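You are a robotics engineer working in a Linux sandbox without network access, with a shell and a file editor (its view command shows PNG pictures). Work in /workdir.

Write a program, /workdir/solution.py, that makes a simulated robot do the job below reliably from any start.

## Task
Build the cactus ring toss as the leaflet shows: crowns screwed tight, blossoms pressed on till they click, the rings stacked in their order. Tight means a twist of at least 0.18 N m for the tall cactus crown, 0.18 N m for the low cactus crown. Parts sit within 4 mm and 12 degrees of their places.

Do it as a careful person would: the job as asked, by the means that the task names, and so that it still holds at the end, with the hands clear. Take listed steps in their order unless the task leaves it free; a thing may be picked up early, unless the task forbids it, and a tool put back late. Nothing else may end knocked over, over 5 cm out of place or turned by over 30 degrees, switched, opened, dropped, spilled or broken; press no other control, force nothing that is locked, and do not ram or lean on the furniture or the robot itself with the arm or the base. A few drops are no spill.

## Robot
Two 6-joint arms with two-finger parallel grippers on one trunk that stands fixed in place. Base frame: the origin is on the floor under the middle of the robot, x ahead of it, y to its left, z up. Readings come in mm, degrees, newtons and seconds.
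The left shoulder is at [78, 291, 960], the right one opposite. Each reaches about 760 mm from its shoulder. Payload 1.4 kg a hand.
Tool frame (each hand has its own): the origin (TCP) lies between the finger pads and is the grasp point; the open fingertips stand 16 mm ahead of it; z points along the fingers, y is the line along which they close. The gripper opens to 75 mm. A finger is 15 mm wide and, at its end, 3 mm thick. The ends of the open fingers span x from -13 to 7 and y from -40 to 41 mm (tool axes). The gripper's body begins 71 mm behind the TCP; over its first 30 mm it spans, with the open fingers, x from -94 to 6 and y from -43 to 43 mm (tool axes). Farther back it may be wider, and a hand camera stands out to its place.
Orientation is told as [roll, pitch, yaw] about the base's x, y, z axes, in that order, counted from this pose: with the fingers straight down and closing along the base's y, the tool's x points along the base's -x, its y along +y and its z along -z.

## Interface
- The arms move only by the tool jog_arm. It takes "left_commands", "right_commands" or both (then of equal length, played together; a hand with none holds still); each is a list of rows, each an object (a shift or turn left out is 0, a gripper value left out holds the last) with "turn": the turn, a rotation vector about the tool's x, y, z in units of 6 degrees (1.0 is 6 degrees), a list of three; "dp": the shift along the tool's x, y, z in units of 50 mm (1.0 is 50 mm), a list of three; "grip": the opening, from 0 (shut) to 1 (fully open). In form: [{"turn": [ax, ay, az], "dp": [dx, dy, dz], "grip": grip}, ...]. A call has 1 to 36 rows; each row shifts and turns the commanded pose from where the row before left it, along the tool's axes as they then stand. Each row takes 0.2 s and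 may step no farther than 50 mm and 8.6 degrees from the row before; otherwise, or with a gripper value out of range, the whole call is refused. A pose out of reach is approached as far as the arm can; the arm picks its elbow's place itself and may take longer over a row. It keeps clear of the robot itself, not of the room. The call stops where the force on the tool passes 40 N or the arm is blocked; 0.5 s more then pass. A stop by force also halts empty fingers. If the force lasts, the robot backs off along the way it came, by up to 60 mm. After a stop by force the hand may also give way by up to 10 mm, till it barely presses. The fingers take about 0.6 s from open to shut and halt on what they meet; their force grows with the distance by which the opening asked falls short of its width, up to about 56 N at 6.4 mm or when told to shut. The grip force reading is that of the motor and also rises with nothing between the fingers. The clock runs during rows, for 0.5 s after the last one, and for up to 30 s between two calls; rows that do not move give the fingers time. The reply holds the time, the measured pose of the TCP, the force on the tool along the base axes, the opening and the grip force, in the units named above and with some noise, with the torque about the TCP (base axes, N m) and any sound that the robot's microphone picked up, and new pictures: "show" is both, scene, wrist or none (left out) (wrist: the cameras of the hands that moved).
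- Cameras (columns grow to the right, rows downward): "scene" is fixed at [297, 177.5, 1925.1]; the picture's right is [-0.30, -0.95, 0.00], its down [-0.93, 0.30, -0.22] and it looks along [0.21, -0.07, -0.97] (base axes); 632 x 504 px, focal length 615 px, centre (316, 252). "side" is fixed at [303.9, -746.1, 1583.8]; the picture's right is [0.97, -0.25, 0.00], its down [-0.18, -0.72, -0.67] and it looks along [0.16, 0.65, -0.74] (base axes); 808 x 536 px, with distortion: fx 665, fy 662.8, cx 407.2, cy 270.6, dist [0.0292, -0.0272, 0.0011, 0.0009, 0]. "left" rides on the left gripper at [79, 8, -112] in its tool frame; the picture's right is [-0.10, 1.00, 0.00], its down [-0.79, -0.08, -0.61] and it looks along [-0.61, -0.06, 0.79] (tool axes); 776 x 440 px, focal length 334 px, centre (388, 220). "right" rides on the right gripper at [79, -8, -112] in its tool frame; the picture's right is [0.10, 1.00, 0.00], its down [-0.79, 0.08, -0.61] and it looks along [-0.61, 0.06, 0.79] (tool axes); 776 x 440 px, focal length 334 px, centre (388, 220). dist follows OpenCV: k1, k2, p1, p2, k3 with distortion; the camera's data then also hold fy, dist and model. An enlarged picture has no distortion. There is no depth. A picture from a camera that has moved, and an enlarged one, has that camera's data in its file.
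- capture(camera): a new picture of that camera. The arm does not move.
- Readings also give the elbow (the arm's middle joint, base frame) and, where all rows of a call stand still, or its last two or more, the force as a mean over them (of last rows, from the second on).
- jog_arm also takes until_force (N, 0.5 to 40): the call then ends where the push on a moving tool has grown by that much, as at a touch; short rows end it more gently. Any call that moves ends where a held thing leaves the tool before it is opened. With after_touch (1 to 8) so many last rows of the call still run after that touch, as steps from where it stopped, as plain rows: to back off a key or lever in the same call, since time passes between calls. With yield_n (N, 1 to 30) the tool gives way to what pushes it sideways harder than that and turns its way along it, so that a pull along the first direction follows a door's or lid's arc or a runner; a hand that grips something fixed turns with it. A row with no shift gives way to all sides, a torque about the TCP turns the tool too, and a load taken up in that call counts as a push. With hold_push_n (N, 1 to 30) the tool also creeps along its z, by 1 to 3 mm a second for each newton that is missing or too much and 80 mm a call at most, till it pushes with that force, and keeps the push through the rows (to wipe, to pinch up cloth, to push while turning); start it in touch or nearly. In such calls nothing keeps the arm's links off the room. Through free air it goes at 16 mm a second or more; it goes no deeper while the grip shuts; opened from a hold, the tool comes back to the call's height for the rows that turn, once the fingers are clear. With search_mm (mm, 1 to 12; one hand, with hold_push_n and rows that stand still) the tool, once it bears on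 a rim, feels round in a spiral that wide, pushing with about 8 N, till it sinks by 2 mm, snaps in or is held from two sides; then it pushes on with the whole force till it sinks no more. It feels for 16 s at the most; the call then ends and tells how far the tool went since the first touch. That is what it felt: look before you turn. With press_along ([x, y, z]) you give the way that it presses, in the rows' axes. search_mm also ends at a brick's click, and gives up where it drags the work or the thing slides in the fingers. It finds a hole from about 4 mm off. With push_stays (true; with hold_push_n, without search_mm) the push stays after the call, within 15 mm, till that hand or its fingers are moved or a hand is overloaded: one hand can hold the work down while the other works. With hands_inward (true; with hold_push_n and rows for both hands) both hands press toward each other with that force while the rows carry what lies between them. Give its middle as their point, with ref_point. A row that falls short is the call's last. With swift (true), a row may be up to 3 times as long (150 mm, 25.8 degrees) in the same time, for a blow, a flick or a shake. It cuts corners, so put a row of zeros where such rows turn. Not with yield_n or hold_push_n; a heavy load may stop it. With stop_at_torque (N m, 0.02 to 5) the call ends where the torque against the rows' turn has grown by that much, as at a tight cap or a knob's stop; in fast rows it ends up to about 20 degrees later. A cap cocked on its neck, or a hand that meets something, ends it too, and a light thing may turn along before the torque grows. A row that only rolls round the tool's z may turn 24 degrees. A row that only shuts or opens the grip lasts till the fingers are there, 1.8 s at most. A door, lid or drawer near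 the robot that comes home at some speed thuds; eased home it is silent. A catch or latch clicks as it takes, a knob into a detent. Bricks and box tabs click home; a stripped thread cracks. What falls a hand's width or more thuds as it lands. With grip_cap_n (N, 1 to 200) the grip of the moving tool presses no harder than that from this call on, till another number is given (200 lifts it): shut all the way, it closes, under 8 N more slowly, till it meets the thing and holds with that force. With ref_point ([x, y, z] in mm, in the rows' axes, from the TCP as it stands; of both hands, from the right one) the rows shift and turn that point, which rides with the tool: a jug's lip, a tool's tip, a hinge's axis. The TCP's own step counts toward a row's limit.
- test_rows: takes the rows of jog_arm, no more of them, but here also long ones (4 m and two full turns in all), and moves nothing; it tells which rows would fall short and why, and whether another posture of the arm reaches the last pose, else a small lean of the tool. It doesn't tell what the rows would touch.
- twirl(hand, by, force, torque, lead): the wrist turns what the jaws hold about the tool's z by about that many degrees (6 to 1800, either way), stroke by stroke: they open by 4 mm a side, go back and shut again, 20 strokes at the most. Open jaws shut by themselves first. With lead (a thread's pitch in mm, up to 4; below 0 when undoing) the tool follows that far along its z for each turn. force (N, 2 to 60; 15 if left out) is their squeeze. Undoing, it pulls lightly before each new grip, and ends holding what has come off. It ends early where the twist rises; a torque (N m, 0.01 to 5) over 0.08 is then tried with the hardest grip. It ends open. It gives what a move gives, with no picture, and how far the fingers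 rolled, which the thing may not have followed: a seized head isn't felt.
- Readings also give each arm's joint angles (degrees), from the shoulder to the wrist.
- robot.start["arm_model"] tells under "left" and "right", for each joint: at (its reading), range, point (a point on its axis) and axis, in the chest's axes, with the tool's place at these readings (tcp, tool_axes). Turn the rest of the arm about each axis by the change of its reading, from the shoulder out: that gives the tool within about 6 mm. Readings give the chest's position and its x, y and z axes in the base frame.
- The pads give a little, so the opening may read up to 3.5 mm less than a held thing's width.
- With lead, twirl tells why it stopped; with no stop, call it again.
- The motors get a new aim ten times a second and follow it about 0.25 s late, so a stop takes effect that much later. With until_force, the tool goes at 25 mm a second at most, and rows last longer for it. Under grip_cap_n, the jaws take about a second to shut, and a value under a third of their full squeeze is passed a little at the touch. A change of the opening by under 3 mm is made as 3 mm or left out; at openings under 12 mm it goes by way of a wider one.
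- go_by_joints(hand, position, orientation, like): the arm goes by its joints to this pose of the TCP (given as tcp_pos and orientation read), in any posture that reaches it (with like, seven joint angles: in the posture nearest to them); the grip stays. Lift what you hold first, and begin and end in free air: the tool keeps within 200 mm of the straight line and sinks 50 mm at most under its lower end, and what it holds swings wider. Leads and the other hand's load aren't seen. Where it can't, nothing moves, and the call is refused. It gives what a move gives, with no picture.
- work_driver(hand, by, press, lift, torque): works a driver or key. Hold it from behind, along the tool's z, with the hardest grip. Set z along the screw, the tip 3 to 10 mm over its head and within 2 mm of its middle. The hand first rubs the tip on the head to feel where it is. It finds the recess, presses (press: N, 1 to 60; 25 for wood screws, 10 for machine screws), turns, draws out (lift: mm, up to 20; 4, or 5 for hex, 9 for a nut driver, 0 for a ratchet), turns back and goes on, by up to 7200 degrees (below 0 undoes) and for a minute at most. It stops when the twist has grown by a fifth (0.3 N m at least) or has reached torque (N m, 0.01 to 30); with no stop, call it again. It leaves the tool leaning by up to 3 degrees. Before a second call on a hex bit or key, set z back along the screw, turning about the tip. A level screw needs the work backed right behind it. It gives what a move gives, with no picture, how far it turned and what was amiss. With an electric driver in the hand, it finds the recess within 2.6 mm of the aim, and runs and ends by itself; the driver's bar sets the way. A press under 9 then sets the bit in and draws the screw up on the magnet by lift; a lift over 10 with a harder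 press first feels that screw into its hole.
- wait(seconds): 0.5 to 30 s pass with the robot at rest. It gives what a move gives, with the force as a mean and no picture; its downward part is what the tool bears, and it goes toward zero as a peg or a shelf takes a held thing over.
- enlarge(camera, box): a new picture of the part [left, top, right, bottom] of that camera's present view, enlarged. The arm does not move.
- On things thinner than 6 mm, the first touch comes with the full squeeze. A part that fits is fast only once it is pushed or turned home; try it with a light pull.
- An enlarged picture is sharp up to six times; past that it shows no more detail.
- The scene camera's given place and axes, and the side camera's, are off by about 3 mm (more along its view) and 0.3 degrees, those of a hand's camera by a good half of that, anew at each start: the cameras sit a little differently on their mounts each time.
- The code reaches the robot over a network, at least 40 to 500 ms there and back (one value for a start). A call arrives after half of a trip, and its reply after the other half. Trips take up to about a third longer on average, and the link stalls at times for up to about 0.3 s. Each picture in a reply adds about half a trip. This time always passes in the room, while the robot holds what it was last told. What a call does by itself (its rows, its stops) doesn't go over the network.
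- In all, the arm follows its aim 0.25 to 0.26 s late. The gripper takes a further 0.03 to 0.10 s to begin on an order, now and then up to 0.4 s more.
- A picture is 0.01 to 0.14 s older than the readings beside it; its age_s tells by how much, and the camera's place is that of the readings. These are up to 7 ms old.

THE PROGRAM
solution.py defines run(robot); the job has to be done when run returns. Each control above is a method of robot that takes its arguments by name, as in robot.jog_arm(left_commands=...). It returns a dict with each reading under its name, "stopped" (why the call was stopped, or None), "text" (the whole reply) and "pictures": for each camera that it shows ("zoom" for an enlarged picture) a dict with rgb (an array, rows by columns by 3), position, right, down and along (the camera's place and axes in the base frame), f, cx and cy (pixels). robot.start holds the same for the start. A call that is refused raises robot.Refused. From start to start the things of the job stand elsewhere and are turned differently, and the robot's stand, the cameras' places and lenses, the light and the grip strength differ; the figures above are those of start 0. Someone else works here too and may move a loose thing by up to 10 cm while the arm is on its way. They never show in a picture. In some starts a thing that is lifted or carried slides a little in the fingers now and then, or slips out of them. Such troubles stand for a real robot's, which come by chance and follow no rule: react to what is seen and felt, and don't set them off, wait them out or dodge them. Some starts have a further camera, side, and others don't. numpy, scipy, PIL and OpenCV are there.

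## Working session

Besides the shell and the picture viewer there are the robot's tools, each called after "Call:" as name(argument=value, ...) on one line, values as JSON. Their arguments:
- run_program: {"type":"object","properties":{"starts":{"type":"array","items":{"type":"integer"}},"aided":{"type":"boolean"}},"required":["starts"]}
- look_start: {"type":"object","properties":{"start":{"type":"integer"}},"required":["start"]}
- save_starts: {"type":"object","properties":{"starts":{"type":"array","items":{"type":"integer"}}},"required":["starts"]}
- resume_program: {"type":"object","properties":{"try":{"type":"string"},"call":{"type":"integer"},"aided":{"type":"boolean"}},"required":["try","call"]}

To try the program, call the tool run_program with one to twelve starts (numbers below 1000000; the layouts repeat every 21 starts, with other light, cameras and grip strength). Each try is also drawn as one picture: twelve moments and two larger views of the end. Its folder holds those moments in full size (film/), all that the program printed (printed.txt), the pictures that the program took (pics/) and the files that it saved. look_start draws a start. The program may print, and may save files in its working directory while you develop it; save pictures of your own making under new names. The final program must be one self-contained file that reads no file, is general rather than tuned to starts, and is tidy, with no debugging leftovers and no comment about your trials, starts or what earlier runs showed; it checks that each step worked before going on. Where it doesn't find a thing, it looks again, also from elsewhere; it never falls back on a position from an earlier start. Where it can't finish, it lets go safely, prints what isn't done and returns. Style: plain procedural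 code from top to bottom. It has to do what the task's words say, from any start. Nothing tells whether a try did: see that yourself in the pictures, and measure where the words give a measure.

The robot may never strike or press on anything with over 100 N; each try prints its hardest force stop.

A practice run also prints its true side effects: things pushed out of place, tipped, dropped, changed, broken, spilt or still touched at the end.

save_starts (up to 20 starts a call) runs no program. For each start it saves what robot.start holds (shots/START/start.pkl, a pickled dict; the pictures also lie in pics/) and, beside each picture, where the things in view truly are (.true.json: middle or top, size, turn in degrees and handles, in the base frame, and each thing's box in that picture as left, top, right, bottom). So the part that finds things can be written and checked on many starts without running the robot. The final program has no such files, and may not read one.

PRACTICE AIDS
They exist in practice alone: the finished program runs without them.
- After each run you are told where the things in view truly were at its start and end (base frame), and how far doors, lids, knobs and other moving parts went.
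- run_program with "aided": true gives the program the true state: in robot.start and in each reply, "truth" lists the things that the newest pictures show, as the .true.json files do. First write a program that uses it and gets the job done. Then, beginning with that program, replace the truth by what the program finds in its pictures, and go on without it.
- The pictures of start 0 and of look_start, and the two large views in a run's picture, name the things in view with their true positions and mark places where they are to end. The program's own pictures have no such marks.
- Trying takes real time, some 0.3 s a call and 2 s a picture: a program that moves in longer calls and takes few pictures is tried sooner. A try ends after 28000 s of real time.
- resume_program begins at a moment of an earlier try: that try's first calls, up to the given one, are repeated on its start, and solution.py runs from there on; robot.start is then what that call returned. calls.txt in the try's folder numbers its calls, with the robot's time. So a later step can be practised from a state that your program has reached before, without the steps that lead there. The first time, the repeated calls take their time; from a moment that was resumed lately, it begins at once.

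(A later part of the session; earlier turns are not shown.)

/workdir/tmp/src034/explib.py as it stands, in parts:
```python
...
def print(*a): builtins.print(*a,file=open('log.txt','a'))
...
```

```bash
cd /workdir; python - <<'E'
import glob,os
from PIL import Image,ImageDraw
rows=[(160,1090,1103),(153,1239,1253),(153,1302,1315)]
M=Image.new('RGB',(4*480,3*330))
for r,(s,a,b) in enumerate(rows):
    fs={int(os.path.basename(f).split('_')[0]):f for f in glob.glob(f'runs/034_start{s}/pics/*.png')}
    seq=[k for k in sorted(fs) if a<=k<=b+6]; print(s,[os.path.basename(fs[k]) for k in seq])
    hand=[k for k in seq if 'left' in fs[k] or 'right' in fs[k]]
    for c,k in enumerate([a,hand[0],b,hand[1] if len(hand)>1 else seq[-1]]):
        im=Image.open(fs[k]).convert('RGB').resize((480,330)); ImageDraw.Draw(im).text((4,4),f'{s} {os.path.basename(fs[k])}',fill='yellow'); M.paste(im,(480*c,330*r))
M.save('tmp/a.png')
E
```

```text
160 ['1090_scene.png', '1091_zoom.png', '1095_left.png', '1103_scene.png', '1104_zoom.png', '1108_left.png']
153 ['1239_scene.png', '1240_zoom.png', '1243_left.png', '1253_scene.png', '1254_zoom.png', '1257_left.png']
153 ['1302_scene.png', '1303_zoom.png', '1307_left.png', '1315_scene.png', '1316_zoom.png', '1320_left.png']
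```

View /workdir/tmp/a.png

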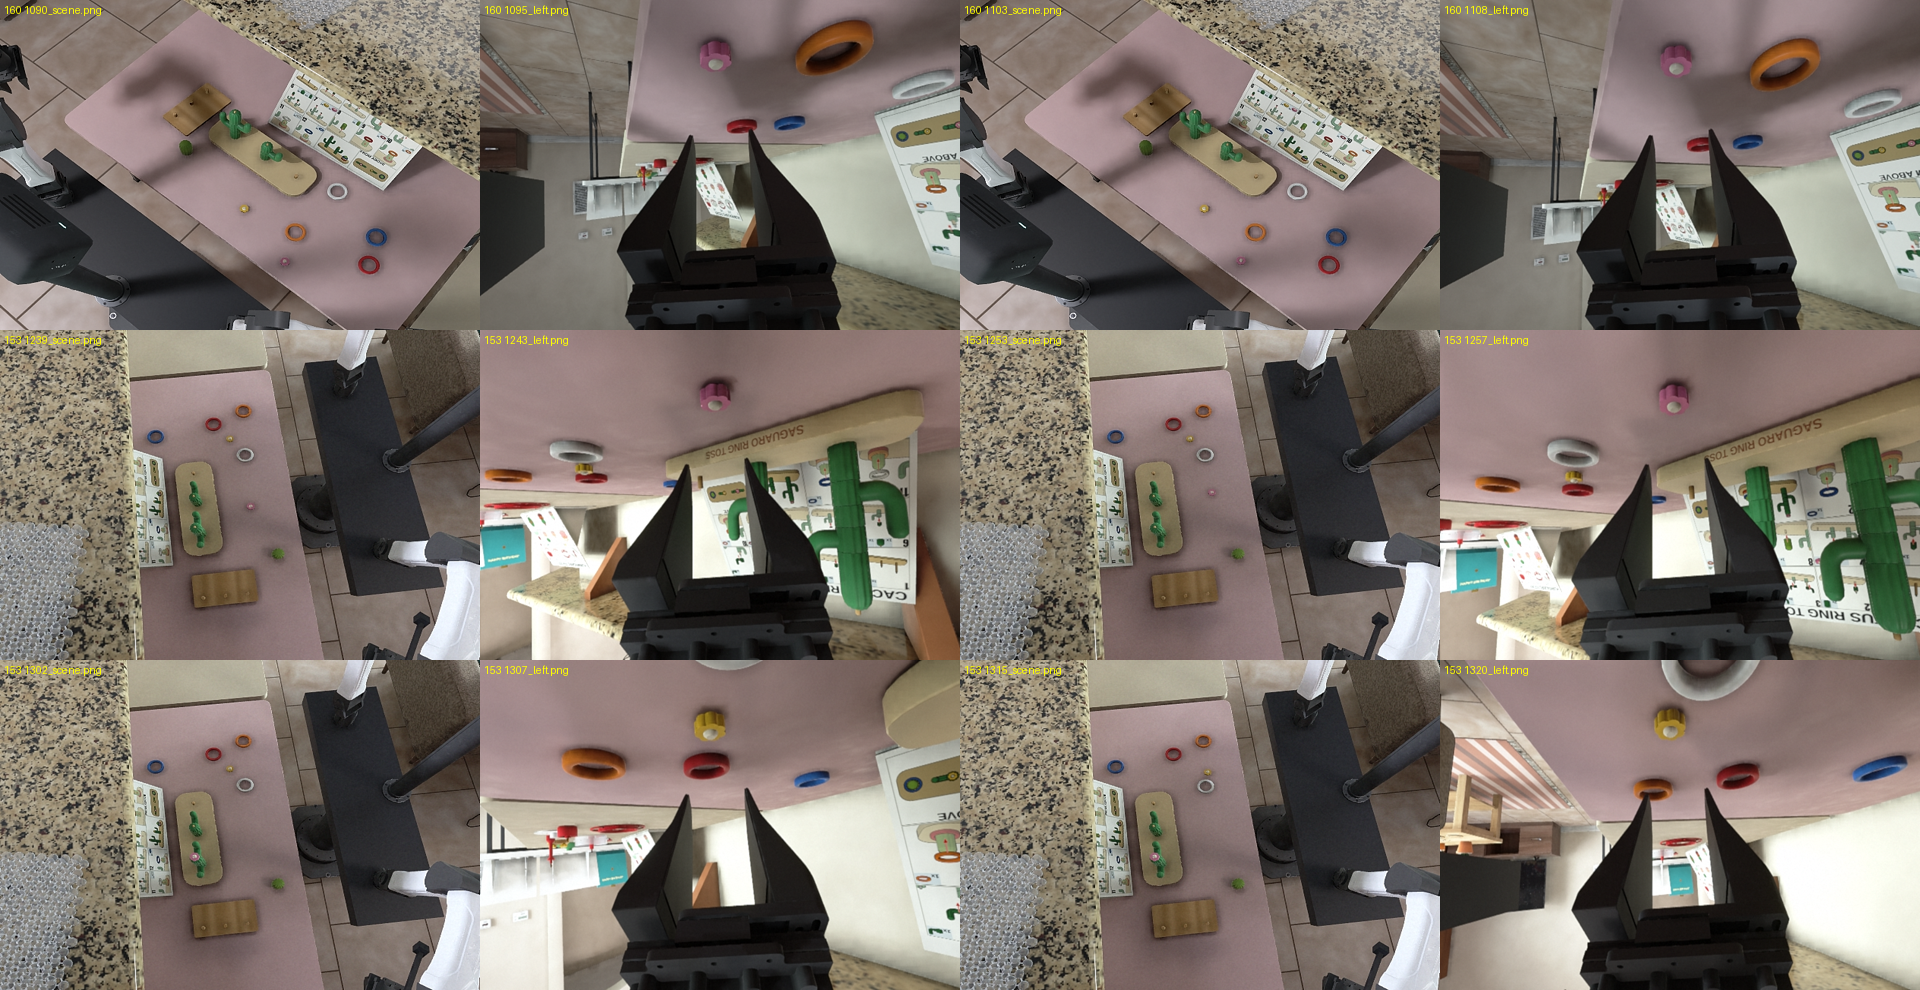

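Call:
run_program(starts=[99,232,236,239,240,241,242,246,247,249,250,252])

```text
start 99: the program ran to its end; ended at 2843 s after 1251 calls; force stops 0; side effects: none; picture: runs/035_start99/film.png
truly, at the start (base frame, mm): game board middle [555.0, 30.0, 795.0], turned -90.0 degrees; long trunk piece middle [386.0, 46.0, 740.0], turned -73.0 degrees; cactus arm middle [259.0, 307.0, 734.0], turned -59.0 degrees; short trunk piece middle [326.0, 134.0, 731.0], turned 24.0 degrees; cactus arm middle [407.0, 258.0, 748.0], turned 178.0 degrees; long trunk piece middle [744.0, -301.0, 740.0], turned -153.0 degrees; cactus arm middle [409.0, 199.0, 745.0], turned 19.0 degrees; barrel cactus middle [363.0, 322.0, 752.0], turned -7.0 degrees; toss ring middle [569.0, -217.0, 725.0], turned -93.0 degrees; toss ring middle [349.0, -44.0, 725.0], turned -86.0 degrees; toss ring middle [432.0, -381.0, 725.0], turned 54.0 degrees; toss ring middle [580.0, -378.0, 725.0], turned -28.0 degrees; tall cactus crown middle [431.0, -80.0, 737.0], turned 36.0 degrees; cactus blossom middle [362.0, -150.0, 727.0], turned 28.0 degrees; low cactus crown middle [446.0, -230.0, 737.0], turned -90.0 degrees; cactus blossom middle [352.0, -238.0, 727.0], turned -32.0 degrees
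truly, at the end (base frame, mm): game board middle [554.0, 37.0, 795.0], turned -89.0 degrees; long trunk piece middle [552.0, 142.0, 764.0], turned -90.0 degrees; cactus arm middle [552.0, 121.0, 863.0], turned -92.0 degrees; short trunk piece middle [552.0, 141.0, 821.0], turned 89.0 degrees; cactus arm middle [552.0, 162.0, 815.0], turned 90.0 degrees; long trunk piece middle [554.0, 22.0, 764.0], turned -179.0 degrees; cactus arm middle [554.0, 1.0, 815.0], turned -92.0 degrees; barrel cactus middle [556.0, -94.0, 776.0], turned -55.0 degrees; toss ring middle [555.0, -95.0, 749.0], turned -92.0 degrees; toss ring middle [555.0, -95.0, 760.0], turned -114.0 degrees; toss ring middle [554.0, -94.0, 771.0], turned 86.0 degrees; toss ring middle [555.0, -95.0, 782.0], turned -13.0 degrees; tall cactus crown middle [552.0, 142.0, 890.0], turned -133.0 degrees; cactus blossom middle [552.0, 142.0, 923.0], turned 65.0 degrees; low cactus crown middle [554.0, 22.0, 830.0], turned 123.0 degrees; cactus blossom middle [554.0, 22.0, 851.0], turned 6.0 degrees
The ring toss is built.

start 232: the program ran to its end; ended at 2693 s after 1220 calls; force stops 0; side effects: none; picture: runs/035_start232/film.png
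truly, at the start (base frame, mm): game board middle [555.0, 30.0, 795.0], turned -90.0 degrees; long trunk piece middle [438.0, 193.0, 740.0], turned 58.0 degrees; cactus arm middle [702.0, 291.0, 734.0], turned -30.0 degrees; short trunk piece middle [330.0, -116.0, 731.0], turned 122.0 degrees; cactus arm middle [628.0, 395.0, 750.0], turned -67.0 degrees; long trunk piece middle [382.0, -17.0, 740.0], turned -86.0 degrees; cactus arm middle [540.0, 294.0, 746.0], turned -82.0 degrees; barrel cactus middle [294.0, 133.0, 752.0], turned -156.0 degrees; toss ring middle [425.0, -145.0, 725.0], turned -36.0 degrees; toss ring middle [443.0, -285.0, 725.0], turned 12.0 degrees; toss ring middle [592.0, -229.0, 725.0], turned 6.0 degrees; toss ring middle [696.0, -366.0, 725.0], turned 1.0 degrees; tall cactus crown middle [322.0, 249.0, 737.0], turned -63.0 degrees; cactus blossom middle [331.0, 15.0, 727.0], turned 121.0 degrees; low cactus crown middle [397.0, 56.0, 737.0], turned -15.0 degrees; cactus blossom middle [297.0, -33.0, 727.0], turned -16.0 degrees
truly, at the end (base frame, mm): game board middle [551.0, 34.0, 795.0], turned -91.0 degrees; long trunk piece middle [551.0, 19.0, 764.0], turned -2.0 degrees; cactus arm middle [551.0, 119.0, 863.0], turned -93.0 degrees; short trunk piece middle [553.0, 139.0, 821.0], turned 178.0 degrees; cactus arm middle [553.0, 159.0, 815.0], turned 88.0 degrees; long trunk piece middle [553.0, 139.0, 764.0], turned -91.0 degrees; cactus arm middle [550.0, -2.0, 815.0], turned -94.0 degrees; barrel cactus middle [549.0, -96.0, 776.0], turned 173.0 degrees; toss ring middle [548.0, -97.0, 749.0], turned -36.0 degrees; toss ring middle [547.0, -97.0, 760.0], turned -7.0 degrees; toss ring middle [547.0, -96.0, 771.0],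 turned 34.0 degrees; toss ring middle [548.0, -97.0, 782.0], turned 30.0 degrees; tall cactus crown middle [552.0, 139.0, 890.0], turned 136.0 degrees; cactus blossom middle [552.0, 139.0, 923.0], turned 162.0 degrees; low cactus crown middle [551.0, 19.0, 830.0], turned 146.0 degrees; cactus blossom middle [551.0, 19.0, 851.0], turned 6.0 degrees
The ring toss is built.

start 236: the program ran to its end; ended at 3650 s after 1670 calls; force stops 0; side effects: none; picture: runs/035_start236/film.png
truly, at the start (base frame, mm): game board middle [605.0, -70.0, 795.0], turned -90.0 degrees; long trunk piece middle [455.0, 34.0, 740.0], turned -171.0 degrees; cactus arm middle [765.0, 126.0, 734.0], turned -113.0 degrees; short trunk piece middle [441.0, -21.0, 731.0], turned -174.0 degrees; cactus arm middle [536.0, 230.0, 760.0], turned 4.0 degrees; long trunk piece middle [659.0, -504.0, 740.0], turned 82.0 degrees; cactus arm middle [517.0, 335.0, 734.0], turned 164.0 degrees; barrel cactus middle [428.0, 181.0, 752.0], turned 86.0 degrees; toss ring middle [607.0, -423.0, 725.0], turned -45.0 degrees; toss ring middle [463.0, -344.0, 725.0], turned -11.0 degrees; toss ring middle [621.0, -296.0, 725.0], turned -81.0 degrees; toss ring middle [357.0, -317.0, 725.0], turned 173.0 degrees; tall cactus crown middle [460.0, -107.0, 737.0], turned 149.0 degrees; cactus blossom middle [359.0, -107.0, 727.0], turned 65.0 degrees; low cactus crown middle [458.0, -481.0, 737.0], turned 169.0 degrees; cactus blossom middle [456.0, -203.0, 727.0], turned 85.0 degrees
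truly, at the end (base frame, mm): game board middle [594.0, -57.0, 795.0], turned -92.0 degrees; long trunk piece middle [598.0, 48.0, 764.0], turned 178.0 degrees; cactus arm middle [596.0, 27.0, 863.0], turned -94.0 degrees; short trunk piece middle [598.0, 47.0, 821.0], turned 177.0 degrees; cactus arm middle [591.0, -93.0, 815.0], turned -96.0 degrees; long trunk piece middle [594.0, -72.0, 764.0], turned 87.0 degrees; cactus arm middle [598.0, 68.0, 815.0], turned 88.0 degrees; barrel cactus middle [590.0, -187.0, 776.0], turned 44.0 degrees; toss ring middle [591.0, -188.0, 749.0], turned -32.0 degrees; toss ring middle [592.0, -187.0, 760.0], turned 34.0 degrees; toss ring middle [588.0, -188.0, 771.0], turned -69.0 degrees; toss ring middle [588.0, -187.0, 782.0], turned 157.0 degrees; tall cactus crown middle [597.0, 48.0, 890.0], turned 155.0 degrees; cactus blossom middle [597.0, 48.0, 923.0], turned 91.0 degrees; low cactus crown middle [594.0, -72.0, 830.0], turned 158.0 degrees; cactus blossom middle [594.0, -72.0, 851.0], turned 100.0 degrees
cactus arm: stopped in row 3 (left hand): the held thing left the tool; the commanded pose is now the measured one
cactus arm: the cactus arm is not where it was
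low crown: the low crown does not go on
low crown: the low crown does not go on
low crown: the low crown does not go on
The ring toss is built.

start 239: the program ran to its end; ended at 2646 s after 1317 calls; force stops 0; side effects: none; picture: runs/035_start239/film.png
truly, at the start (base frame, mm): game board middle [678.0, -100.0, 795.0], turned -91.0 degrees; long trunk piece middle [668.0, 293.0, 740.0], turned 65.0 degrees; cactus arm middle [447.0, 21.0, 734.0], turned -80.0 degrees; short trunk piece middle [407.0, -124.0, 731.0], turned 178.0 degrees; cactus arm middle [690.0, 148.0, 746.0], turned -85.0 degrees; long trunk piece middle [403.0, -14.0, 740.0], turned 172.0 degrees; cactus arm middle [436.0, 233.0, 750.0], turned 141.0 degrees; barrel cactus middle [471.0, 112.0, 752.0], turned -156.0 degrees; toss ring middle [512.0, -458.0, 725.0], turned 2.0 degrees; toss ring middle [550.0, -263.0, 725.0], turned 93.0 degrees; toss ring middle [668.0, -405.0, 725.0], turned 103.0 degrees; toss ring middle [737.0, -512.0, 725.0], turned 51.0 degrees; tall cactus crown middle [536.0, -169.0, 737.0], turned 14.0 degrees; cactus blossom middle [470.0, -174.0, 727.0], turned 170.0 degrees; low cactus crown middle [403.0, 89.0, 737.0], turned 153.0 degrees; cactus blossom middle [509.0, -96.0, 727.0], turned -49.0 degrees
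truly, at the end (base frame, mm): game board middle [627.0, -96.0, 795.0], turned -95.0 degrees; long trunk piece middle [626.0, -110.0, 764.0], turned -5.0 degrees; cactus arm middle [622.0, -131.0, 815.0], turned -101.0 degrees; short trunk piece middle [637.0, 8.0, 821.0], turned 174.0 degrees; cactus arm middle [634.0, -12.0, 863.0], turned -97.0 degrees; long trunk piece middle [637.0, 8.0, 764.0], turned 174.0 degrees; cactus arm middle [639.0, 29.0, 815.0], turned 84.0 degrees; barrel cactus middle [615.0, -225.0, 776.0], turned 165.0 degrees; toss ring middle [613.0, -225.0, 749.0], turned 56.0 degrees; toss ring middle [613.0, -225.0, 760.0], turned 111.0 degrees; toss ring middle [613.0, -225.0, 771.0], turned 127.0 degrees; toss ring middle [613.0, -224.0, 782.0], turned 77.0 degrees; tall cactus crown middle [637.0, 9.0, 890.0], turned -163.0 degrees; cactus blossom middle [637.0, 9.0, 923.0], turned 169.0 degrees; low cactus crown middle [626.0, -111.0, 830.0], turned 126.0 degrees; cactus blossom middle [626.0, -111.0, 851.0], turned -63.0 degrees
The ring toss is built.

start 240: the program ran to its end; ended at 2308 s after 1239 calls; force stops 0; side effects: none; picture: runs/035_start240/film.png
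truly, at the start (base frame, mm): game board middle [607.0, 31.0, 795.0], turned -97.0 degrees; long trunk piece middle [339.0, -68.0, 740.0], turned 24.0 degrees; cactus arm middle [743.0, 375.0, 734.0], turned -4.0 degrees; short trunk piece middle [332.0, 272.0, 731.0], turned -167.0 degrees; cactus arm middle [392.0, 299.0, 734.0], turned -15.0 degrees; long trunk piece middle [464.0, -28.0, 740.0], turned -55.0 degrees; cactus arm middle [382.0, 199.0, 734.0], turned -138.0 degrees; barrel cactus middle [487.0, 33.0, 752.0], turned 7.0 degrees; toss ring middle [477.0, -270.0, 725.0], turned -33.0 degrees; toss ring middle [377.0, -201.0, 725.0], turned 109.0 degrees; toss ring middle [646.0, -263.0, 725.0], turned -119.0 degrees; toss ring middle [524.0, -387.0, 725.0], turned 141.0 degrees; tall cactus crown middle [406.0, -74.0, 737.0], turned -177.0 degrees; cactus blossom middle [359.0, 219.0, 727.0], turned -82.0 degrees; low cactus crown middle [408.0, 240.0, 737.0], turned 169.0 degrees; cactus blossom middle [489.0, 147.0, 727.0], turned 134.0 degrees
truly, at the end (base frame, mm): game board middle [601.0, 44.0, 795.0], turned -97.0 degrees; long trunk piece middle [614.0, 148.0, 764.0], turned 82.0 degrees; cactus arm middle [611.0, 128.0, 863.0], turned -100.0 degrees; short trunk piece middle [615.0, 147.0, 821.0], turned -98.0 degrees; cactus arm middle [617.0, 168.0, 815.0], turned 82.0 degrees; long trunk piece middle [599.0, 29.0, 764.0], turned -98.0 degrees; cactus arm middle [596.0, 9.0, 815.0], turned -100.0 degrees; barrel cactus middle [584.0, -85.0, 776.0], turned 7.0 degrees; toss ring middle [583.0, -86.0, 749.0], turned 35.0 degrees; toss ring middle [582.0, -86.0, 760.0], turned 176.0 degrees; toss ring middle [582.0, -86.0, 771.0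], turned -81.0 degrees; toss ring middle [583.0, -86.0, 782.0], turned 179.0 degrees; tall cactus crown middle [614.0, 148.0, 890.0], turned -168.0 degrees; cactus blossom middle [614.0, 148.0, 923.0], turned -78.0 degrees; low cactus crown middle [599.0, 29.0, 830.0], turned 134.0 degrees; cactus blossom middle [599.0, 29.0, 851.0], turned 127.0 degrees
The ring toss is built.

start 241: the program ran to its end; ended at 2468 s after 1234 calls; force stops 0; side effects: none; picture: runs/035_start241/film.png
truly, at the start (base frame, mm): game board middle [533.0, 18.0, 795.0], turned -90.0 degrees; long trunk piece middle [374.0, -28.0, 740.0], turned 89.0 degrees; cactus arm middle [622.0, 298.0, 734.0], turned 77.0 degrees; short trunk piece middle [296.0, 268.0, 731.0], turned 91.0 degrees; cactus arm middle [475.0, 273.0, 763.0], turned -90.0 degrees; long trunk piece middle [245.0, -268.0, 740.0], turned 5.0 degrees; cactus arm middle [424.0, 467.0, 734.0], turned -19.0 degrees; barrel cactus middle [553.0, 390.0, 752.0], turned 159.0 degrees; toss ring middle [493.0, -228.0, 725.0], turned -171.0 degrees; toss ring middle [367.0, -256.0, 725.0], turned -29.0 degrees; toss ring middle [555.0, -415.0, 725.0], turned -94.0 degrees; toss ring middle [375.0, -355.0, 725.0], turned -56.0 degrees; tall cactus crown middle [360.0, -171.0, 737.0], turned 84.0 degrees; cactus blossom middle [393.0, 160.0, 727.0], turned -103.0 degrees; low cactus crown middle [260.0, -19.0, 737.0], turned -104.0 degrees; cactus blossom middle [430.0, 48.0, 727.0], turned -98.0 degrees
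truly, at the end (base frame, mm): game board middle [519.0, 32.0, 795.0], turned -89.0 degrees; long trunk piece middle [518.0, 137.0, 764.0], turned 89.0 degrees; cactus arm middle [518.0, 116.0, 863.0], turned -90.0 degrees; short trunk piece middle [518.0, 136.0, 821.0], turned -2.0 degrees; cactus arm middle [518.0, 157.0, 815.0], turned 89.0 degrees; long trunk piece middle [519.0, 17.0, 764.0], turned 89.0 degrees; cactus arm middle [519.0, -4.0, 815.0], turned -92.0 degrees; barrel cactus middle [521.0, -99.0, 776.0], turned 152.0 degrees; toss ring middle [520.0, -97.0, 749.0], turned 129.0 degrees; toss ring middle [520.0, -99.0, 760.0], turned 2.0 degrees; toss ring middle [520.0, -99.0, 771.0], turned -34.0 degrees; toss ring middle [520.0, -99.0, 782.0], turned 34.0 degrees; tall cactus crown middle [518.0, 137.0, 890.0], turned 112.0 degrees; cactus blossom middle [518.0, 137.0, 923.0], turned -102.0 degrees; low cactus crown middle [519.0, 17.0, 830.0], turned 162.0 degrees; cactus blossom middle [519.0, 17.0, 851.0], turned -104.0 degrees
cactus arm: a pose is out of reach
The ring toss is built.

start 242: the program ran to its end; ended at 2845 s after 1247 calls; force stops 0; side effects: none; picture: runs/035_start242/film.png
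truly, at the start (base frame, mm): game board middle [532.0, 68.0, 795.0], turned -91.0 degrees; long trunk piece middle [424.0, 103.0, 740.0], turned -169.0 degrees; cactus arm middle [250.0, 96.0, 734.0], turned 98.0 degrees; short trunk piece middle [284.0, 427.0, 731.0], turned -8.0 degrees; cactus arm middle [792.0, 292.0, 734.0], turned -140.0 degrees; long trunk piece middle [540.0, -160.0, 740.0], turned -87.0 degrees; cactus arm middle [248.0, 386.0, 734.0], turned -124.0 degrees; barrel cactus middle [274.0, 212.0, 752.0], turned -82.0 degrees; toss ring middle [284.0, -239.0, 725.0], turned 38.0 degrees; toss ring middle [381.0, -153.0, 725.0], turned -146.0 degrees; toss ring middle [577.0, -298.0, 725.0], turned -110.0 degrees; toss ring middle [468.0, -336.0, 725.0], turned 51.0 degrees; tall cactus crown middle [315.0, -38.0, 737.0], turned -122.0 degrees; cactus blossom middle [303.0, 269.0, 727.0], turned -169.0 degrees; low cactus crown middle [236.0, 8.0, 737.0], turned -89.0 degrees; cactus blossom middle [340.0, 38.0, 727.0], turned -143.0 degrees
truly, at the end (base frame, mm): game board middle [533.0, 67.0, 795.0], turned -91.0 degrees; long trunk piece middle [534.0, 172.0, 764.0], turned 178.0 degrees; cactus arm middle [532.0, 31.0, 815.0], turned -93.0 degrees; short trunk piece middle [534.0, 172.0, 821.0], turned -93.0 degrees; cactus arm middle [533.0, 151.0, 863.0], turned -94.0 degrees; long trunk piece middle [532.0, 52.0, 764.0], turned -1.0 degrees; cactus arm middle [535.0, 192.0, 815.0], turned 88.0 degrees; barrel cactus middle [530.0, -63.0, 776.0], turned -130.0 degrees; toss ring middle [531.0, -62.0, 749.0], turned 127.0 degrees; toss ring middle [530.0, -63.0, 760.0], turned -121.0 degrees; toss ring middle [530.0, -64.0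, 771.0], turned -80.0 degrees; toss ring middle [529.0, -62.0, 782.0], turned 141.0 degrees; tall cactus crown middle [534.0, 172.0, 890.0], turned -139.0 degrees; cactus blossom middle [534.0, 172.0, 923.0], turned -110.0 degrees; low cactus crown middle [532.0, 52.0, 830.0], turned 123.0 degrees; cactus blossom middle [532.0, 52.0, 851.0], turned -137.0 degrees
long trunk: the long trunk is not where it was
The ring toss is built.

start 246: the program ran to its end; ended at 4164 s after 2049 calls; force stops 1, the hardest at 40 N; side effects: none; picture: runs/035_start246/film.png
truly, at the start (base frame, mm): game board middle [555.0, 30.0, 795.0], turned -90.0 degrees; long trunk piece middle [386.0, 46.0, 740.0], turned -73.0 degrees; cactus arm middle [259.0, 307.0, 734.0], turned -59.0 degrees; short trunk piece middle [326.0, 134.0, 731.0], turned 24.0 degrees; cactus arm middle [407.0, 258.0, 748.0], turned 178.0 degrees; long trunk piece middle [744.0, -301.0, 740.0], turned -153.0 degrees; cactus arm middle [409.0, 199.0, 745.0], turned 19.0 degrees; barrel cactus middle [363.0, 322.0, 752.0], turned -7.0 degrees; toss ring middle [569.0, -217.0, 725.0], turned -93.0 degrees; toss ring middle [349.0, -44.0, 725.0], turned -86.0 degrees; toss ring middle [432.0, -381.0, 725.0], turned 54.0 degrees; toss ring middle [580.0, -378.0, 725.0], turned -28.0 degrees; tall cactus crown middle [431.0, -80.0, 737.0], turned 36.0 degrees; cactus blossom middle [362.0, -150.0, 727.0], turned 28.0 degrees; low cactus crown middle [446.0, -230.0, 737.0], turned -90.0 degrees; cactus blossom middle [352.0, -238.0, 727.0], turned -32.0 degrees
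truly, at the end (base frame, mm): game board middle [557.0, 24.0, 795.0], turned -90.0 degrees; long trunk piece middle [557.0, 129.0, 764.0], turned -95.0 degrees; cactus arm middle [557.0, 108.0, 863.0], turned -92.0 degrees; short trunk piece middle [558.0, 129.0, 821.0], turned 88.0 degrees; cactus arm middle [557.0, 149.0, 815.0], turned 90.0 degrees; long trunk piece middle [557.0, 9.0, 764.0], turned 178.0 degrees; cactus arm middle [556.0, -12.0, 815.0], turned -94.0 degrees; barrel cactus middle [557.0, -106.0, 776.0], turned -57.0 degrees; toss ring middle [556.0, -107.0, 749.0], turned -77.0 degrees; toss ring middle [556.0, -107.0, 760.0], turned -89.0 degrees; toss ring middle [557.0, -107.0, 771.0], turned 99.0 degrees; toss ring middle [557.0, -106.0, 782.0], turned 2.0 degrees; tall cactus crown middle [557.0, 129.0, 890.0], turned 32.0 degrees; cactus blossom middle [557.0, 129.0, 923.0], turned 56.0 degrees; low cactus crown middle [557.0, 9.0, 830.0], turned -160.0 degrees; cactus blossom middle [557.0, 9.0, 851.0], turned 6.0 degrees
cactus arm: stopped in row 7 (left hand): the held thing left the tool; the commanded pose is now the measured one
tall crown: stopped in row 5 (right hand): the held thing left the tool; the commanded pose is now the measured one
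tall crown: stopped in row 2 (left hand): the force on the tool passed its limit at 40 N (the readings are from after the stop); the commanded pose is now the measured one
tall crown: the tall crown does not go on
tall crown: the tall crown does not go on
tall crown: the tall crown does not go on
tall crown: the tall crown does not go on
tall crown: the tall crown does not go on
tall crown: the tall crown does not go on
low crown: the low crown is not where it was
The ring toss is built.

start 247: the program ran to its end; ended at 2427 s after 1361 calls; force stops 1, the hardest at 40 N; side effects: none; picture: runs/035_start247/film.png
truly, at the start (base frame, mm): game board middle [467.0, 143.0, 795.0], turned -89.0 degrees; long trunk piece middle [340.0, 343.0, 740.0], turned 3.0 degrees; cactus arm middle [196.0, 129.0, 734.0], turned -34.0 degrees; short trunk piece middle [352.0, 241.0, 731.0], turned -160.0 degrees; cactus arm middle [301.0, 173.0, 734.0], turned -108.0 degrees; long trunk piece middle [477.0, -76.0, 740.0], turned 159.0 degrees; cactus arm middle [699.0, 460.0, 734.0], turned -81.0 degrees; barrel cactus middle [269.0, 418.0, 752.0], turned 165.0 degrees; toss ring middle [249.0, -72.0, 725.0], turned 131.0 degrees; toss ring middle [427.0, -271.0, 725.0], turned -62.0 degrees; toss ring middle [572.0, -195.0, 725.0], turned 163.0 degrees; toss ring middle [477.0, -157.0, 725.0], turned -142.0 degrees; tall cactus crown middle [355.0, -138.0, 737.0], turned -161.0 degrees; cactus blossom middle [369.0, -41.0, 727.0], turned -43.0 degrees; low cactus crown middle [210.0, 303.0, 737.0], turned -121.0 degrees; cactus blossom middle [278.0, 29.0, 727.0], turned 42.0 degrees
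truly, at the end (base frame, mm): game board middle [460.0, 148.0, 795.0], turned -89.0 degrees; long trunk piece middle [460.0, 133.0, 764.0], turned -88.0 degrees; cactus arm middle [458.0, 112.0, 815.0], turned -95.0 degrees; short trunk piece middle [459.0, 252.0, 821.0], turned 179.0 degrees; cactus arm middle [459.0, 273.0, 815.0], turned 90.0 degrees; long trunk piece middle [459.0, 253.0, 764.0], turned -180.0 degrees; cactus arm middle [458.0, 232.0, 863.0], turned -92.0 degrees; barrel cactus middle [461.0, 17.0, 776.0], turned -13.0 degrees; toss ring middle [460.0, 16.0, 749.0], turned 131.0 degrees; toss ring middle [459.0, 18.0, 760.0], turned -19.0 degrees; toss ring middle [460.0, 17.0, 771.0], turned -180.0 degrees; toss ring middle [460.0, 16.0, 782.0], turned -127.0 degrees; tall cactus crown middle [459.0, 253.0, 890.0], turned -136.0 degrees; cactus blossom middle [459.0, 253.0, 923.0], turned -14.0 degrees; low cactus crown middle [460.0, 133.0, 830.0], turned 127.0 degrees; cactus blossom middle [460.0, 133.0, 851.0], turned 80.0 degrees
red ring: no place to watch from
orange ring: stopped in row 1 (right hand): the force on the tool passed its limit at 40 N (the readings are from after the stop); the commanded pose is now the measured one
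The ring toss is built.

start 249: the program ran to its end; ended at 2279 s after 1295 calls; force stops 0; side effects: none; picture: runs/035_start249/film.png
truly, at the start (base frame, mm): game board middle [564.0, 32.0, 795.0], turned -90.0 degrees; long trunk piece middle [449.0, 19.0, 740.0], turned 5.0 degrees; cactus arm middle [683.0, 310.0, 734.0], turned -165.0 degrees; short trunk piece middle [381.0, 321.0, 731.0], turned 139.0 degrees; cactus arm middle [509.0, 408.0, 750.0], turned -159.0 degrees; long trunk piece middle [487.0, -227.0, 740.0], turned 59.0 degrees; cactus arm middle [533.0, 218.0, 734.0], turned 167.0 degrees; barrel cactus middle [336.0, 150.0, 752.0], turned -119.0 degrees; toss ring middle [576.0, -268.0, 725.0], turned -68.0 degrees; toss ring middle [337.0, -333.0, 725.0], turned 51.0 degrees; toss ring middle [519.0, -392.0, 725.0], turned 117.0 degrees; toss ring middle [684.0, -338.0, 725.0], turned -30.0 degrees; tall cactus crown middle [391.0, -193.0, 737.0], turned -98.0 degrees; cactus blossom middle [434.0, 188.0, 727.0], turned 102.0 degrees; low cactus crown middle [348.0, -52.0, 737.0], turned -61.0 degrees; cactus blossom middle [298.0, -201.0, 727.0], turned 61.0 degrees
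truly, at the end (base frame, mm): game board middle [558.0, 44.0, 795.0], turned -91.0 degrees; long trunk piece middle [559.0, 149.0, 764.0], turned 1.0 degrees; cactus arm middle [557.0, 8.0, 815.0], turned -93.0 degrees; short trunk piece middle [558.0, 148.0, 821.0], turned 178.0 degrees; cactus arm middle [559.0, 169.0, 815.0], turned 89.0 degrees; long trunk piece middle [557.0, 29.0, 764.0], turned 90.0 degrees; cactus arm middle [558.0, 128.0, 863.0], turned -93.0 degrees; barrel cactus middle [556.0, -87.0, 776.0], turned -147.0 degrees; toss ring middle [555.0, -87.0, 749.0], turned -54.0 degrees; toss ring middle [555.0, -87.0, 760.0], turned 170.0 degrees; toss ring middle [557.0, -86.0, 771.0], turned 179.0 degrees; toss ring middle [555.0, -87.0, 782.0], turned -30.0 degrees; tall cactus crown middle [559.0, 149.0, 890.0], turned -141.0 degrees; cactus blossom middle [559.0, 149.0, 923.0], turned 94.0 degrees; low cactus crown middle [557.0, 29.0, 830.0], turned 166.0 degrees; cactus blossom middle [557.0, 29.0, 851.0], turned 78.0 degrees
The ring toss is built.

start 250: the program ran to its end; ended at 3103 s after 1403 calls; force stops 0; side effects: none; picture: runs/035_start250/film.png
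truly, at the start (base frame, mm): game board middle [615.0, -86.0, 795.0], turned -93.0 degrees; long trunk piece middle [762.0, 167.0, 740.0], turned 111.0 degrees; cactus arm middle [473.0, 42.0, 734.0], turned 147.0 degrees; short trunk piece middle [390.0, -56.0, 731.0], turned 42.0 degrees; cactus arm middle [345.0, 324.0, 734.0], turned -125.0 degrees; long trunk piece middle [354.0, -161.0, 740.0], turned -80.0 degrees; cactus arm middle [581.0, 145.0, 754.0], turned -69.0 degrees; barrel cactus middle [455.0, -19.0, 752.0], turned 73.0 degrees; toss ring middle [525.0, -363.0, 725.0], turned -148.0 degrees; toss ring middle [648.0, -414.0, 725.0], turned -5.0 degrees; toss ring middle [382.0, -381.0, 725.0], turned -93.0 degrees; toss ring middle [782.0, -390.0, 725.0], turned 176.0 degrees; tall cactus crown middle [384.0, 81.0, 737.0], turned 76.0 degrees; cactus blossom middle [384.0, -241.0, 727.0], turned 72.0 degrees; low cactus crown middle [487.0, -91.0, 737.0], turned 168.0 degrees; cactus blossom middle [469.0, -192.0, 727.0], turned -5.0 degrees
truly, at the end (base frame, mm): game board middle [598.0, -71.0, 795.0], turned -98.0 degrees; long trunk piece middle [595.0, -87.0, 764.0], turned 82.0 degrees; cactus arm middle [591.0, -106.0, 815.0], turned -103.0 degrees; short trunk piece middle [612.0, 33.0, 821.0], turned -9.0 degrees; cactus arm middle [615.0, 53.0, 815.0], turned 81.0 degrees; long trunk piece middle [611.0, 32.0, 764.0], turned -98.0 degrees; cactus arm middle [608.0, 12.0, 863.0], turned -101.0 degrees; barrel cactus middle [580.0, -201.0, 776.0], turned 39.0 degrees; toss ring middle [580.0, -201.0, 749.0], turned -95.0 degrees; toss ring middle [581.0, -202.0, 760.0], turned 33.0 degrees; toss ring middle [582.0, -201.0,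 771.0], turned 16.0 degrees; toss ring middle [580.0, -200.0, 782.0], turned -159.0 degrees; tall cactus crown middle [612.0, 33.0, 890.0], turned 84.0 degrees; cactus blossom middle [612.0, 33.0, 923.0], turned 120.0 degrees; low cactus crown middle [596.0, -86.0, 830.0], turned 129.0 degrees; cactus blossom middle [596.0, -86.0, 851.0], turned 4.0 degrees
cactus arm: the cactus arm is not where it was
tall crown: the tall crown is not where it was
The ring toss is built.

start 252: the program ran to its end; ended at 2745 s after 1300 calls; force stops 0; side effects: none; picture: runs/035_start252/film.png
truly, at the start (base frame, mm): game board middle [676.0, 37.0, 795.0], turned 90.0 degrees; long trunk piece middle [446.0, 243.0, 740.0], turned -173.0 degrees; cactus arm middle [799.0, 462.0, 734.0], turned -84.0 degrees; short trunk piece middle [491.0, 64.0, 731.0], turned 107.0 degrees; cactus arm middle [491.0, 256.0, 734.0], turned -90.0 degrees; long trunk piece middle [539.0, -124.0, 740.0], turned 43.0 degrees; cactus arm middle [794.0, 346.0, 734.0], turned -89.0 degrees; barrel cactus middle [463.0, 326.0, 752.0], turned -50.0 degrees; toss ring middle [560.0, -292.0, 725.0], turned 24.0 degrees; toss ring middle [455.0, -96.0, 725.0], turned -5.0 degrees; toss ring middle [654.0, -247.0, 725.0], turned -5.0 degrees; toss ring middle [713.0, -388.0, 725.0], turned -103.0 degrees; tall cactus crown middle [415.0, 74.0, 737.0], turned -10.0 degrees; cactus blossom middle [454.0, -364.0, 727.0], turned -98.0 degrees; low cactus crown middle [558.0, -7.0, 737.0], turned 43.0 degrees; cactus blossom middle [419.0, -233.0, 727.0], turned -99.0 degrees
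truly, at the end (base frame, mm): game board middle [639.0, 49.0, 795.0], turned 94.0 degrees; long trunk piece middle [638.0, 63.0, 764.0], turned -179.0 degrees; cactus arm middle [644.0, -36.0, 863.0], turned 93.0 degrees; short trunk piece middle [645.0, -56.0, 821.0], turned 93.0 degrees; cactus arm middle [646.0, -76.0, 815.0], turned -87.0 degrees; long trunk piece middle [645.0, -56.0, 764.0], turned 5.0 degrees; cactus arm middle [637.0, 84.0, 815.0], turned 91.0 degrees; barrel cactus middle [630.0, 179.0, 776.0], turned -58.0 degrees; toss ring middle [629.0, 178.0, 749.0], turned 63.0 degrees; toss ring middle [629.0, 179.0, 760.0], turned -1.0 degrees; toss ring middle [632.0, 179.0, 771.0], turned 45.0 degrees; toss ring middle [713.0, -388.0, 725.0], turned -103.0 degrees; tall cactus crown middle [645.0, -56.0, 890.0], turned 135.0 degrees; cactus blossom middle [645.0, -56.0, 923.0], turned -52.0 degrees; low cactus crown middle [638.0, 64.0, 830.0], turned -159.0 degrees; cactus blossom middle [638.0, 64.0, 851.0], turned -62.0 degrees
white ring: stopped in row 2 (left hand): the held thing left the tool; the commanded pose is now the measured one
white ring: out of reach
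white ring: out of reach
white ring: out of reach
white ring: out of reach
white ring: out of reach
white ring: out of reach
white ring: out of reach
white ring: out of reach
white ring: out of reach
white ring: out of reach
white ring: out of reach
Not put on: white ring, blue ring
```

```bash
cd /workdir; cat > tmp/mont.py <<'E'
import glob,os,sys
from PIL import Image,ImageDraw
d=sys.argv[1]; ks=[int(a) for a in sys.argv[2:]]
fs={int(os.path.basename(f).split('_')[0]):f for f in glob.glob(f'runs/{d}/pics/*.png')}
if not ks: print(' '.join(f"{k}{os.path.basename(fs[k]).split('_')[1][0]}" for k in sorted(fs))); sys.exit()
M=Image.new('RGB',(3*620,352*((len(ks)+2)//3)))
for i,k in enumerate(ks):
    im=Image.open(fs[k]).convert('RGB'); im.thumbnail((620,352)); ImageDraw.Draw(im).text((4,4),os.path.basename(fs[k]),fill='yellow'); M.paste(im,(620*(i%3),352*(i//3)))
M.save('tmp/a.png')
E
python tmp/mont.py 035_start252 | tail -c 420; echo; tail -52 runs/035_start252/calls.txt | tr '\n' ';'; echo; python tmp/mont.py 035_start246 | cut -c 700-1900; echo;  python tmp/mont.py 035_start236 | cut -c 800-1700; cat src/t_resume.py; ls -la --time-style=full-iso runs/035_start*/printed.txt | awk '{print $7,$9}'
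```

```text
1156l 1157z 1166l 1167z 1171l 1172z 1175s 1176z 1179r 1188r 1194s 1195z 1196z 1200l 1209l 1210z 1212l 1213z 1222l 1223z 1230l 1231z 1235s 1236z 1240l 1251l 1252z 1254l 1255z 1264l 1265z 1271l 1272z 1276s 1277z 1280r 1290r 1296s 1297z 1300l 1308l 1309z 1311l 1312z 1324s 1325z 1326z 1327z 1328z 1329z 1330s 1331z 1332s 1333z 1334s 1335z 1336s 1337z 1338s 1339z 1340s 1341z 1342s 1343z 1344s 1345z 1346s 1347z 1348s 1349z

1249 2658.8 s jog_arm;1250 2666.2 s jog_arm;1251 2666.3 s capture;1252 2668.7 s jog_arm;1253 2670.8 s jog_arm;1254 2673.7 s jog_arm;1255 2675.7 s jog_arm;1256 2679.8 s jog_arm;1257 2688.1 s jog_arm;1258 2690.2 s jog_arm;1259 2690.3 s capture;1260 2690.5 s enlarge;1261 2693.4 s jog_arm;1262 2693.5 s capture;1263 2693.7 s enlarge;1264 2696.4 s jog_arm;1265 2697.3 s jog_arm;1266 2698.3 s jog_arm;1267 2699.1 s jog_arm;1268 2700.1 s jog_arm;1269 2702.4 s jog_arm;1270 2703.4 s jog_arm;1271 2704.8 s jog_arm;1272 2712.8 s jog_arm;1273 2714.8 s jog_arm;1274 2721.1 s jog_arm;1275 2721.2 s capture;1276 2721.8 s enlarge;1277 2722.1 s enlarge;1278 2722.3 s enlarge;1279 2722.6 s enlarge;1280 2722.8 s enlarge;1281 2724.6 s capture;1282 2725.3 s enlarge;1283 2726.8 s capture;1284 2727.4 s enlarge;1285 2728.9 s capture;1286 2729.5 s enlarge;1287 2731.0 s capture;1288 2731.6 s enlarge;1289 2733.2 s capture;1290 2733.8 s enlarge;1291 2735.2 s capture;1292 2735.9 s enlarge;1293 2737.4 s capture;1294 2738.1 s enlarge;1295 2739.8 s capture;1296 2740.4 s enlarge;1297 2742.2 s capture;1298 2742.9 s enlarge;1299 2744.4 s capture;1300 2745.2 s enlarge;
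43z 557l 558z 571l 572z 579l 580z 592l 593z 607l 608z 612l 618s 619z 622l 631l 632z 634l 635z 642l 643z 656l 657z 669l 670z 677l 678z 691l 692z 706l 707z 712l 718s 719z 723l 735l 736z 738l 739z 746l 747z 762l 763z 776l 777z 785l 786z 799l 800z 814l 815z 819l 825s 826z 830l 841l 842z 844l 845z 852l 853z 865l 866z 880l 881z 889l 890z 902l 903z 917l 918z 922l 928s 929z 932l 943l 944z 946l 947z 955l 956z 968l 969z 982l 983z 989l 990z 1002l 1003z 1015l 1016z 1022l 1028s 1029z 1032l 1040l 1046s 1047z 1050l 1062l 1063z 1065l 1066z 1074l 1075z 1087l 1088z 1102l 1103z 1110l 1111z 1123l 1124z 1137l 1138z 1142l 1148s 1149z 1152l 1162l 1163z 1165l 1166z 1173l 1174z 1186l 1187z 1199l 1200z 1207l 1208z 1221l 1222z 1234l 1235z 1238l 1239z 1242s 1246l 1247z 1269l 1270z 1293l 1294z 1308l 1309z 1315l 1316z 1322l 1323z 1329l 1330z 1336l 1337z 1343l 1344z 1350l 1351z 1357l 1358z 1364l 1365z 1371l 1372z 1378l 1379z 1385l 1386z 1393l 1394z 1400l 1401z 1407l 1408z 1414l 1415z 1421l 1422z 1428l 1429z 1435l 1436z 1442s 1443z 1446r 1448r 1450r 1452s 1453z 1456r 1462r 1469s 1470z 1474l 1483l 1484z 1486l 1487z 1495l 1496z 1499l 1500z 1504s 1509r 1510z 1532r 1533z 1555r 1556z 1578r 1579z 1598r 1599z 1605r 1606z

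15z 619s 623l 624z 647l 648z 671l 672z 690l 691z 698l 699z 705l 706z 712l 713z 719l 720z 726l 727z 733l 734z 740l 741z 747l 748z 755l 756z 762l 763z 769l 770z 776l 777z 783l 784z 790l 791z 797l 798z 804l 805z 811l 812z 819s 820z 823r 833r 834z 836r 837z 844r 845z 860r 861z 873r 874z 880r 881z 895r 896z 911r 912z 917r 924s 925z 929r 938r 939z 941r 942z 947r 948z 962r 963z 978r 979z 985r 986z 998r 999z 1009r 1010z 1015r 1021s 1022z 1025r 1036r 1037z 1039r 1040z 1048r 1049z 1064r 1065z 1081r 1082z 1090r 1091z 1105r 1106z 1120r 1121z 1125r 1132s 1133z 1136r 1147r 1148z 1150r 1151z 1156r 1157z 1168r 1169z 1172r 1173z 1176s 1180r 1181z 1203r 1204z 1226r 1227z 1250r 1251z 1273r 1274z 1296r 1297z 1320r 1321z 1343r 1344z 1350r 1351z 1357r 1358z 1364r 1365z 1371r 1372z 1378r 1379z 1385r 1386z 1392r 1393z 1399r 1400z 1407r 1408z 1414r 1415z 1421r 1422z 1428r 1429z 1435r 1436z 1442r 1443z 1449r 1450z


def run(robot):
    import json, sys, shutil, glob
    sys.path.insert(0, '/workdir/src'); import replay as rp
    cfg = json.load(open('/workdir/tmp/resume.json'))
    R = rp.Replay(cfg['dir'], cfg['call']); live = robot.r
    class Switch:
        def __getattr__(s, name): return getattr(R if R.n < R.stop else live, name)
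    robot.r = Switch(); robot.start = R.start; world.robot = robot
    for f in glob.glob('/workdir/runs/%s/w_*.pkl' % cfg['dir']): shutil.copy(f, '.')
    n, steps = load_world('w_%02d.pkl' % cfg['steps'][0], robot)
    robot.f = open('rec.pkl', 'wb')
    for item in R.L[:n + 1]: _pk.dump(item, robot.f)
    R.n = robot.n = n
    global STEPS
    STEPS = steps
    if cfg.get('hook'): exec(open('/workdir/' + cfg['hook']).read(), globals())
    for k in cfg['steps']:
        carry_out(steps[k])
        if not steps[k].done:
            break
    for arm in world.arms:
        park(arm)
PATIENCE = 2
08:42:38.494034961 runs/035_start232/printed.txt
09:30:05.186133070 runs/035_start236/printed.txt
08:42:35.806034868 runs/035_start239/printed.txt
08:29:38.478008078 runs/035_start240/printed.txt
08:37:35.418024516 runs/035_start241/printed.txt
08:42:48.086035291 runs/035_start242/printed.txt
09:41:52.966157463 runs/035_start246/printed.txt
08:36:42.214022682 runs/035_start247/printed.txt
08:34:02.426017175 runs/035_start249/printed.txt
09:09:00.514089484 runs/035_start250/printed.txt
08:41:02.398031649 runs/035_start252/printed.txt
08:46:26.270042811 runs/035_start99/printed.txt
```

```bash
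cd /workdir; python tmp/mont.py 035_start252 1309 1312 1325; cp tmp/a.png tmp/b.png; python tmp/mont.py 035_start246 634 635 643 657 708 738 739 747 763 1165 1166 1235 2>/dev/null || python tmp/mont.py 035_start246 634 635 643 657 707 738 739 747 763 1165 1166 1235
```

```text
(no output)
```

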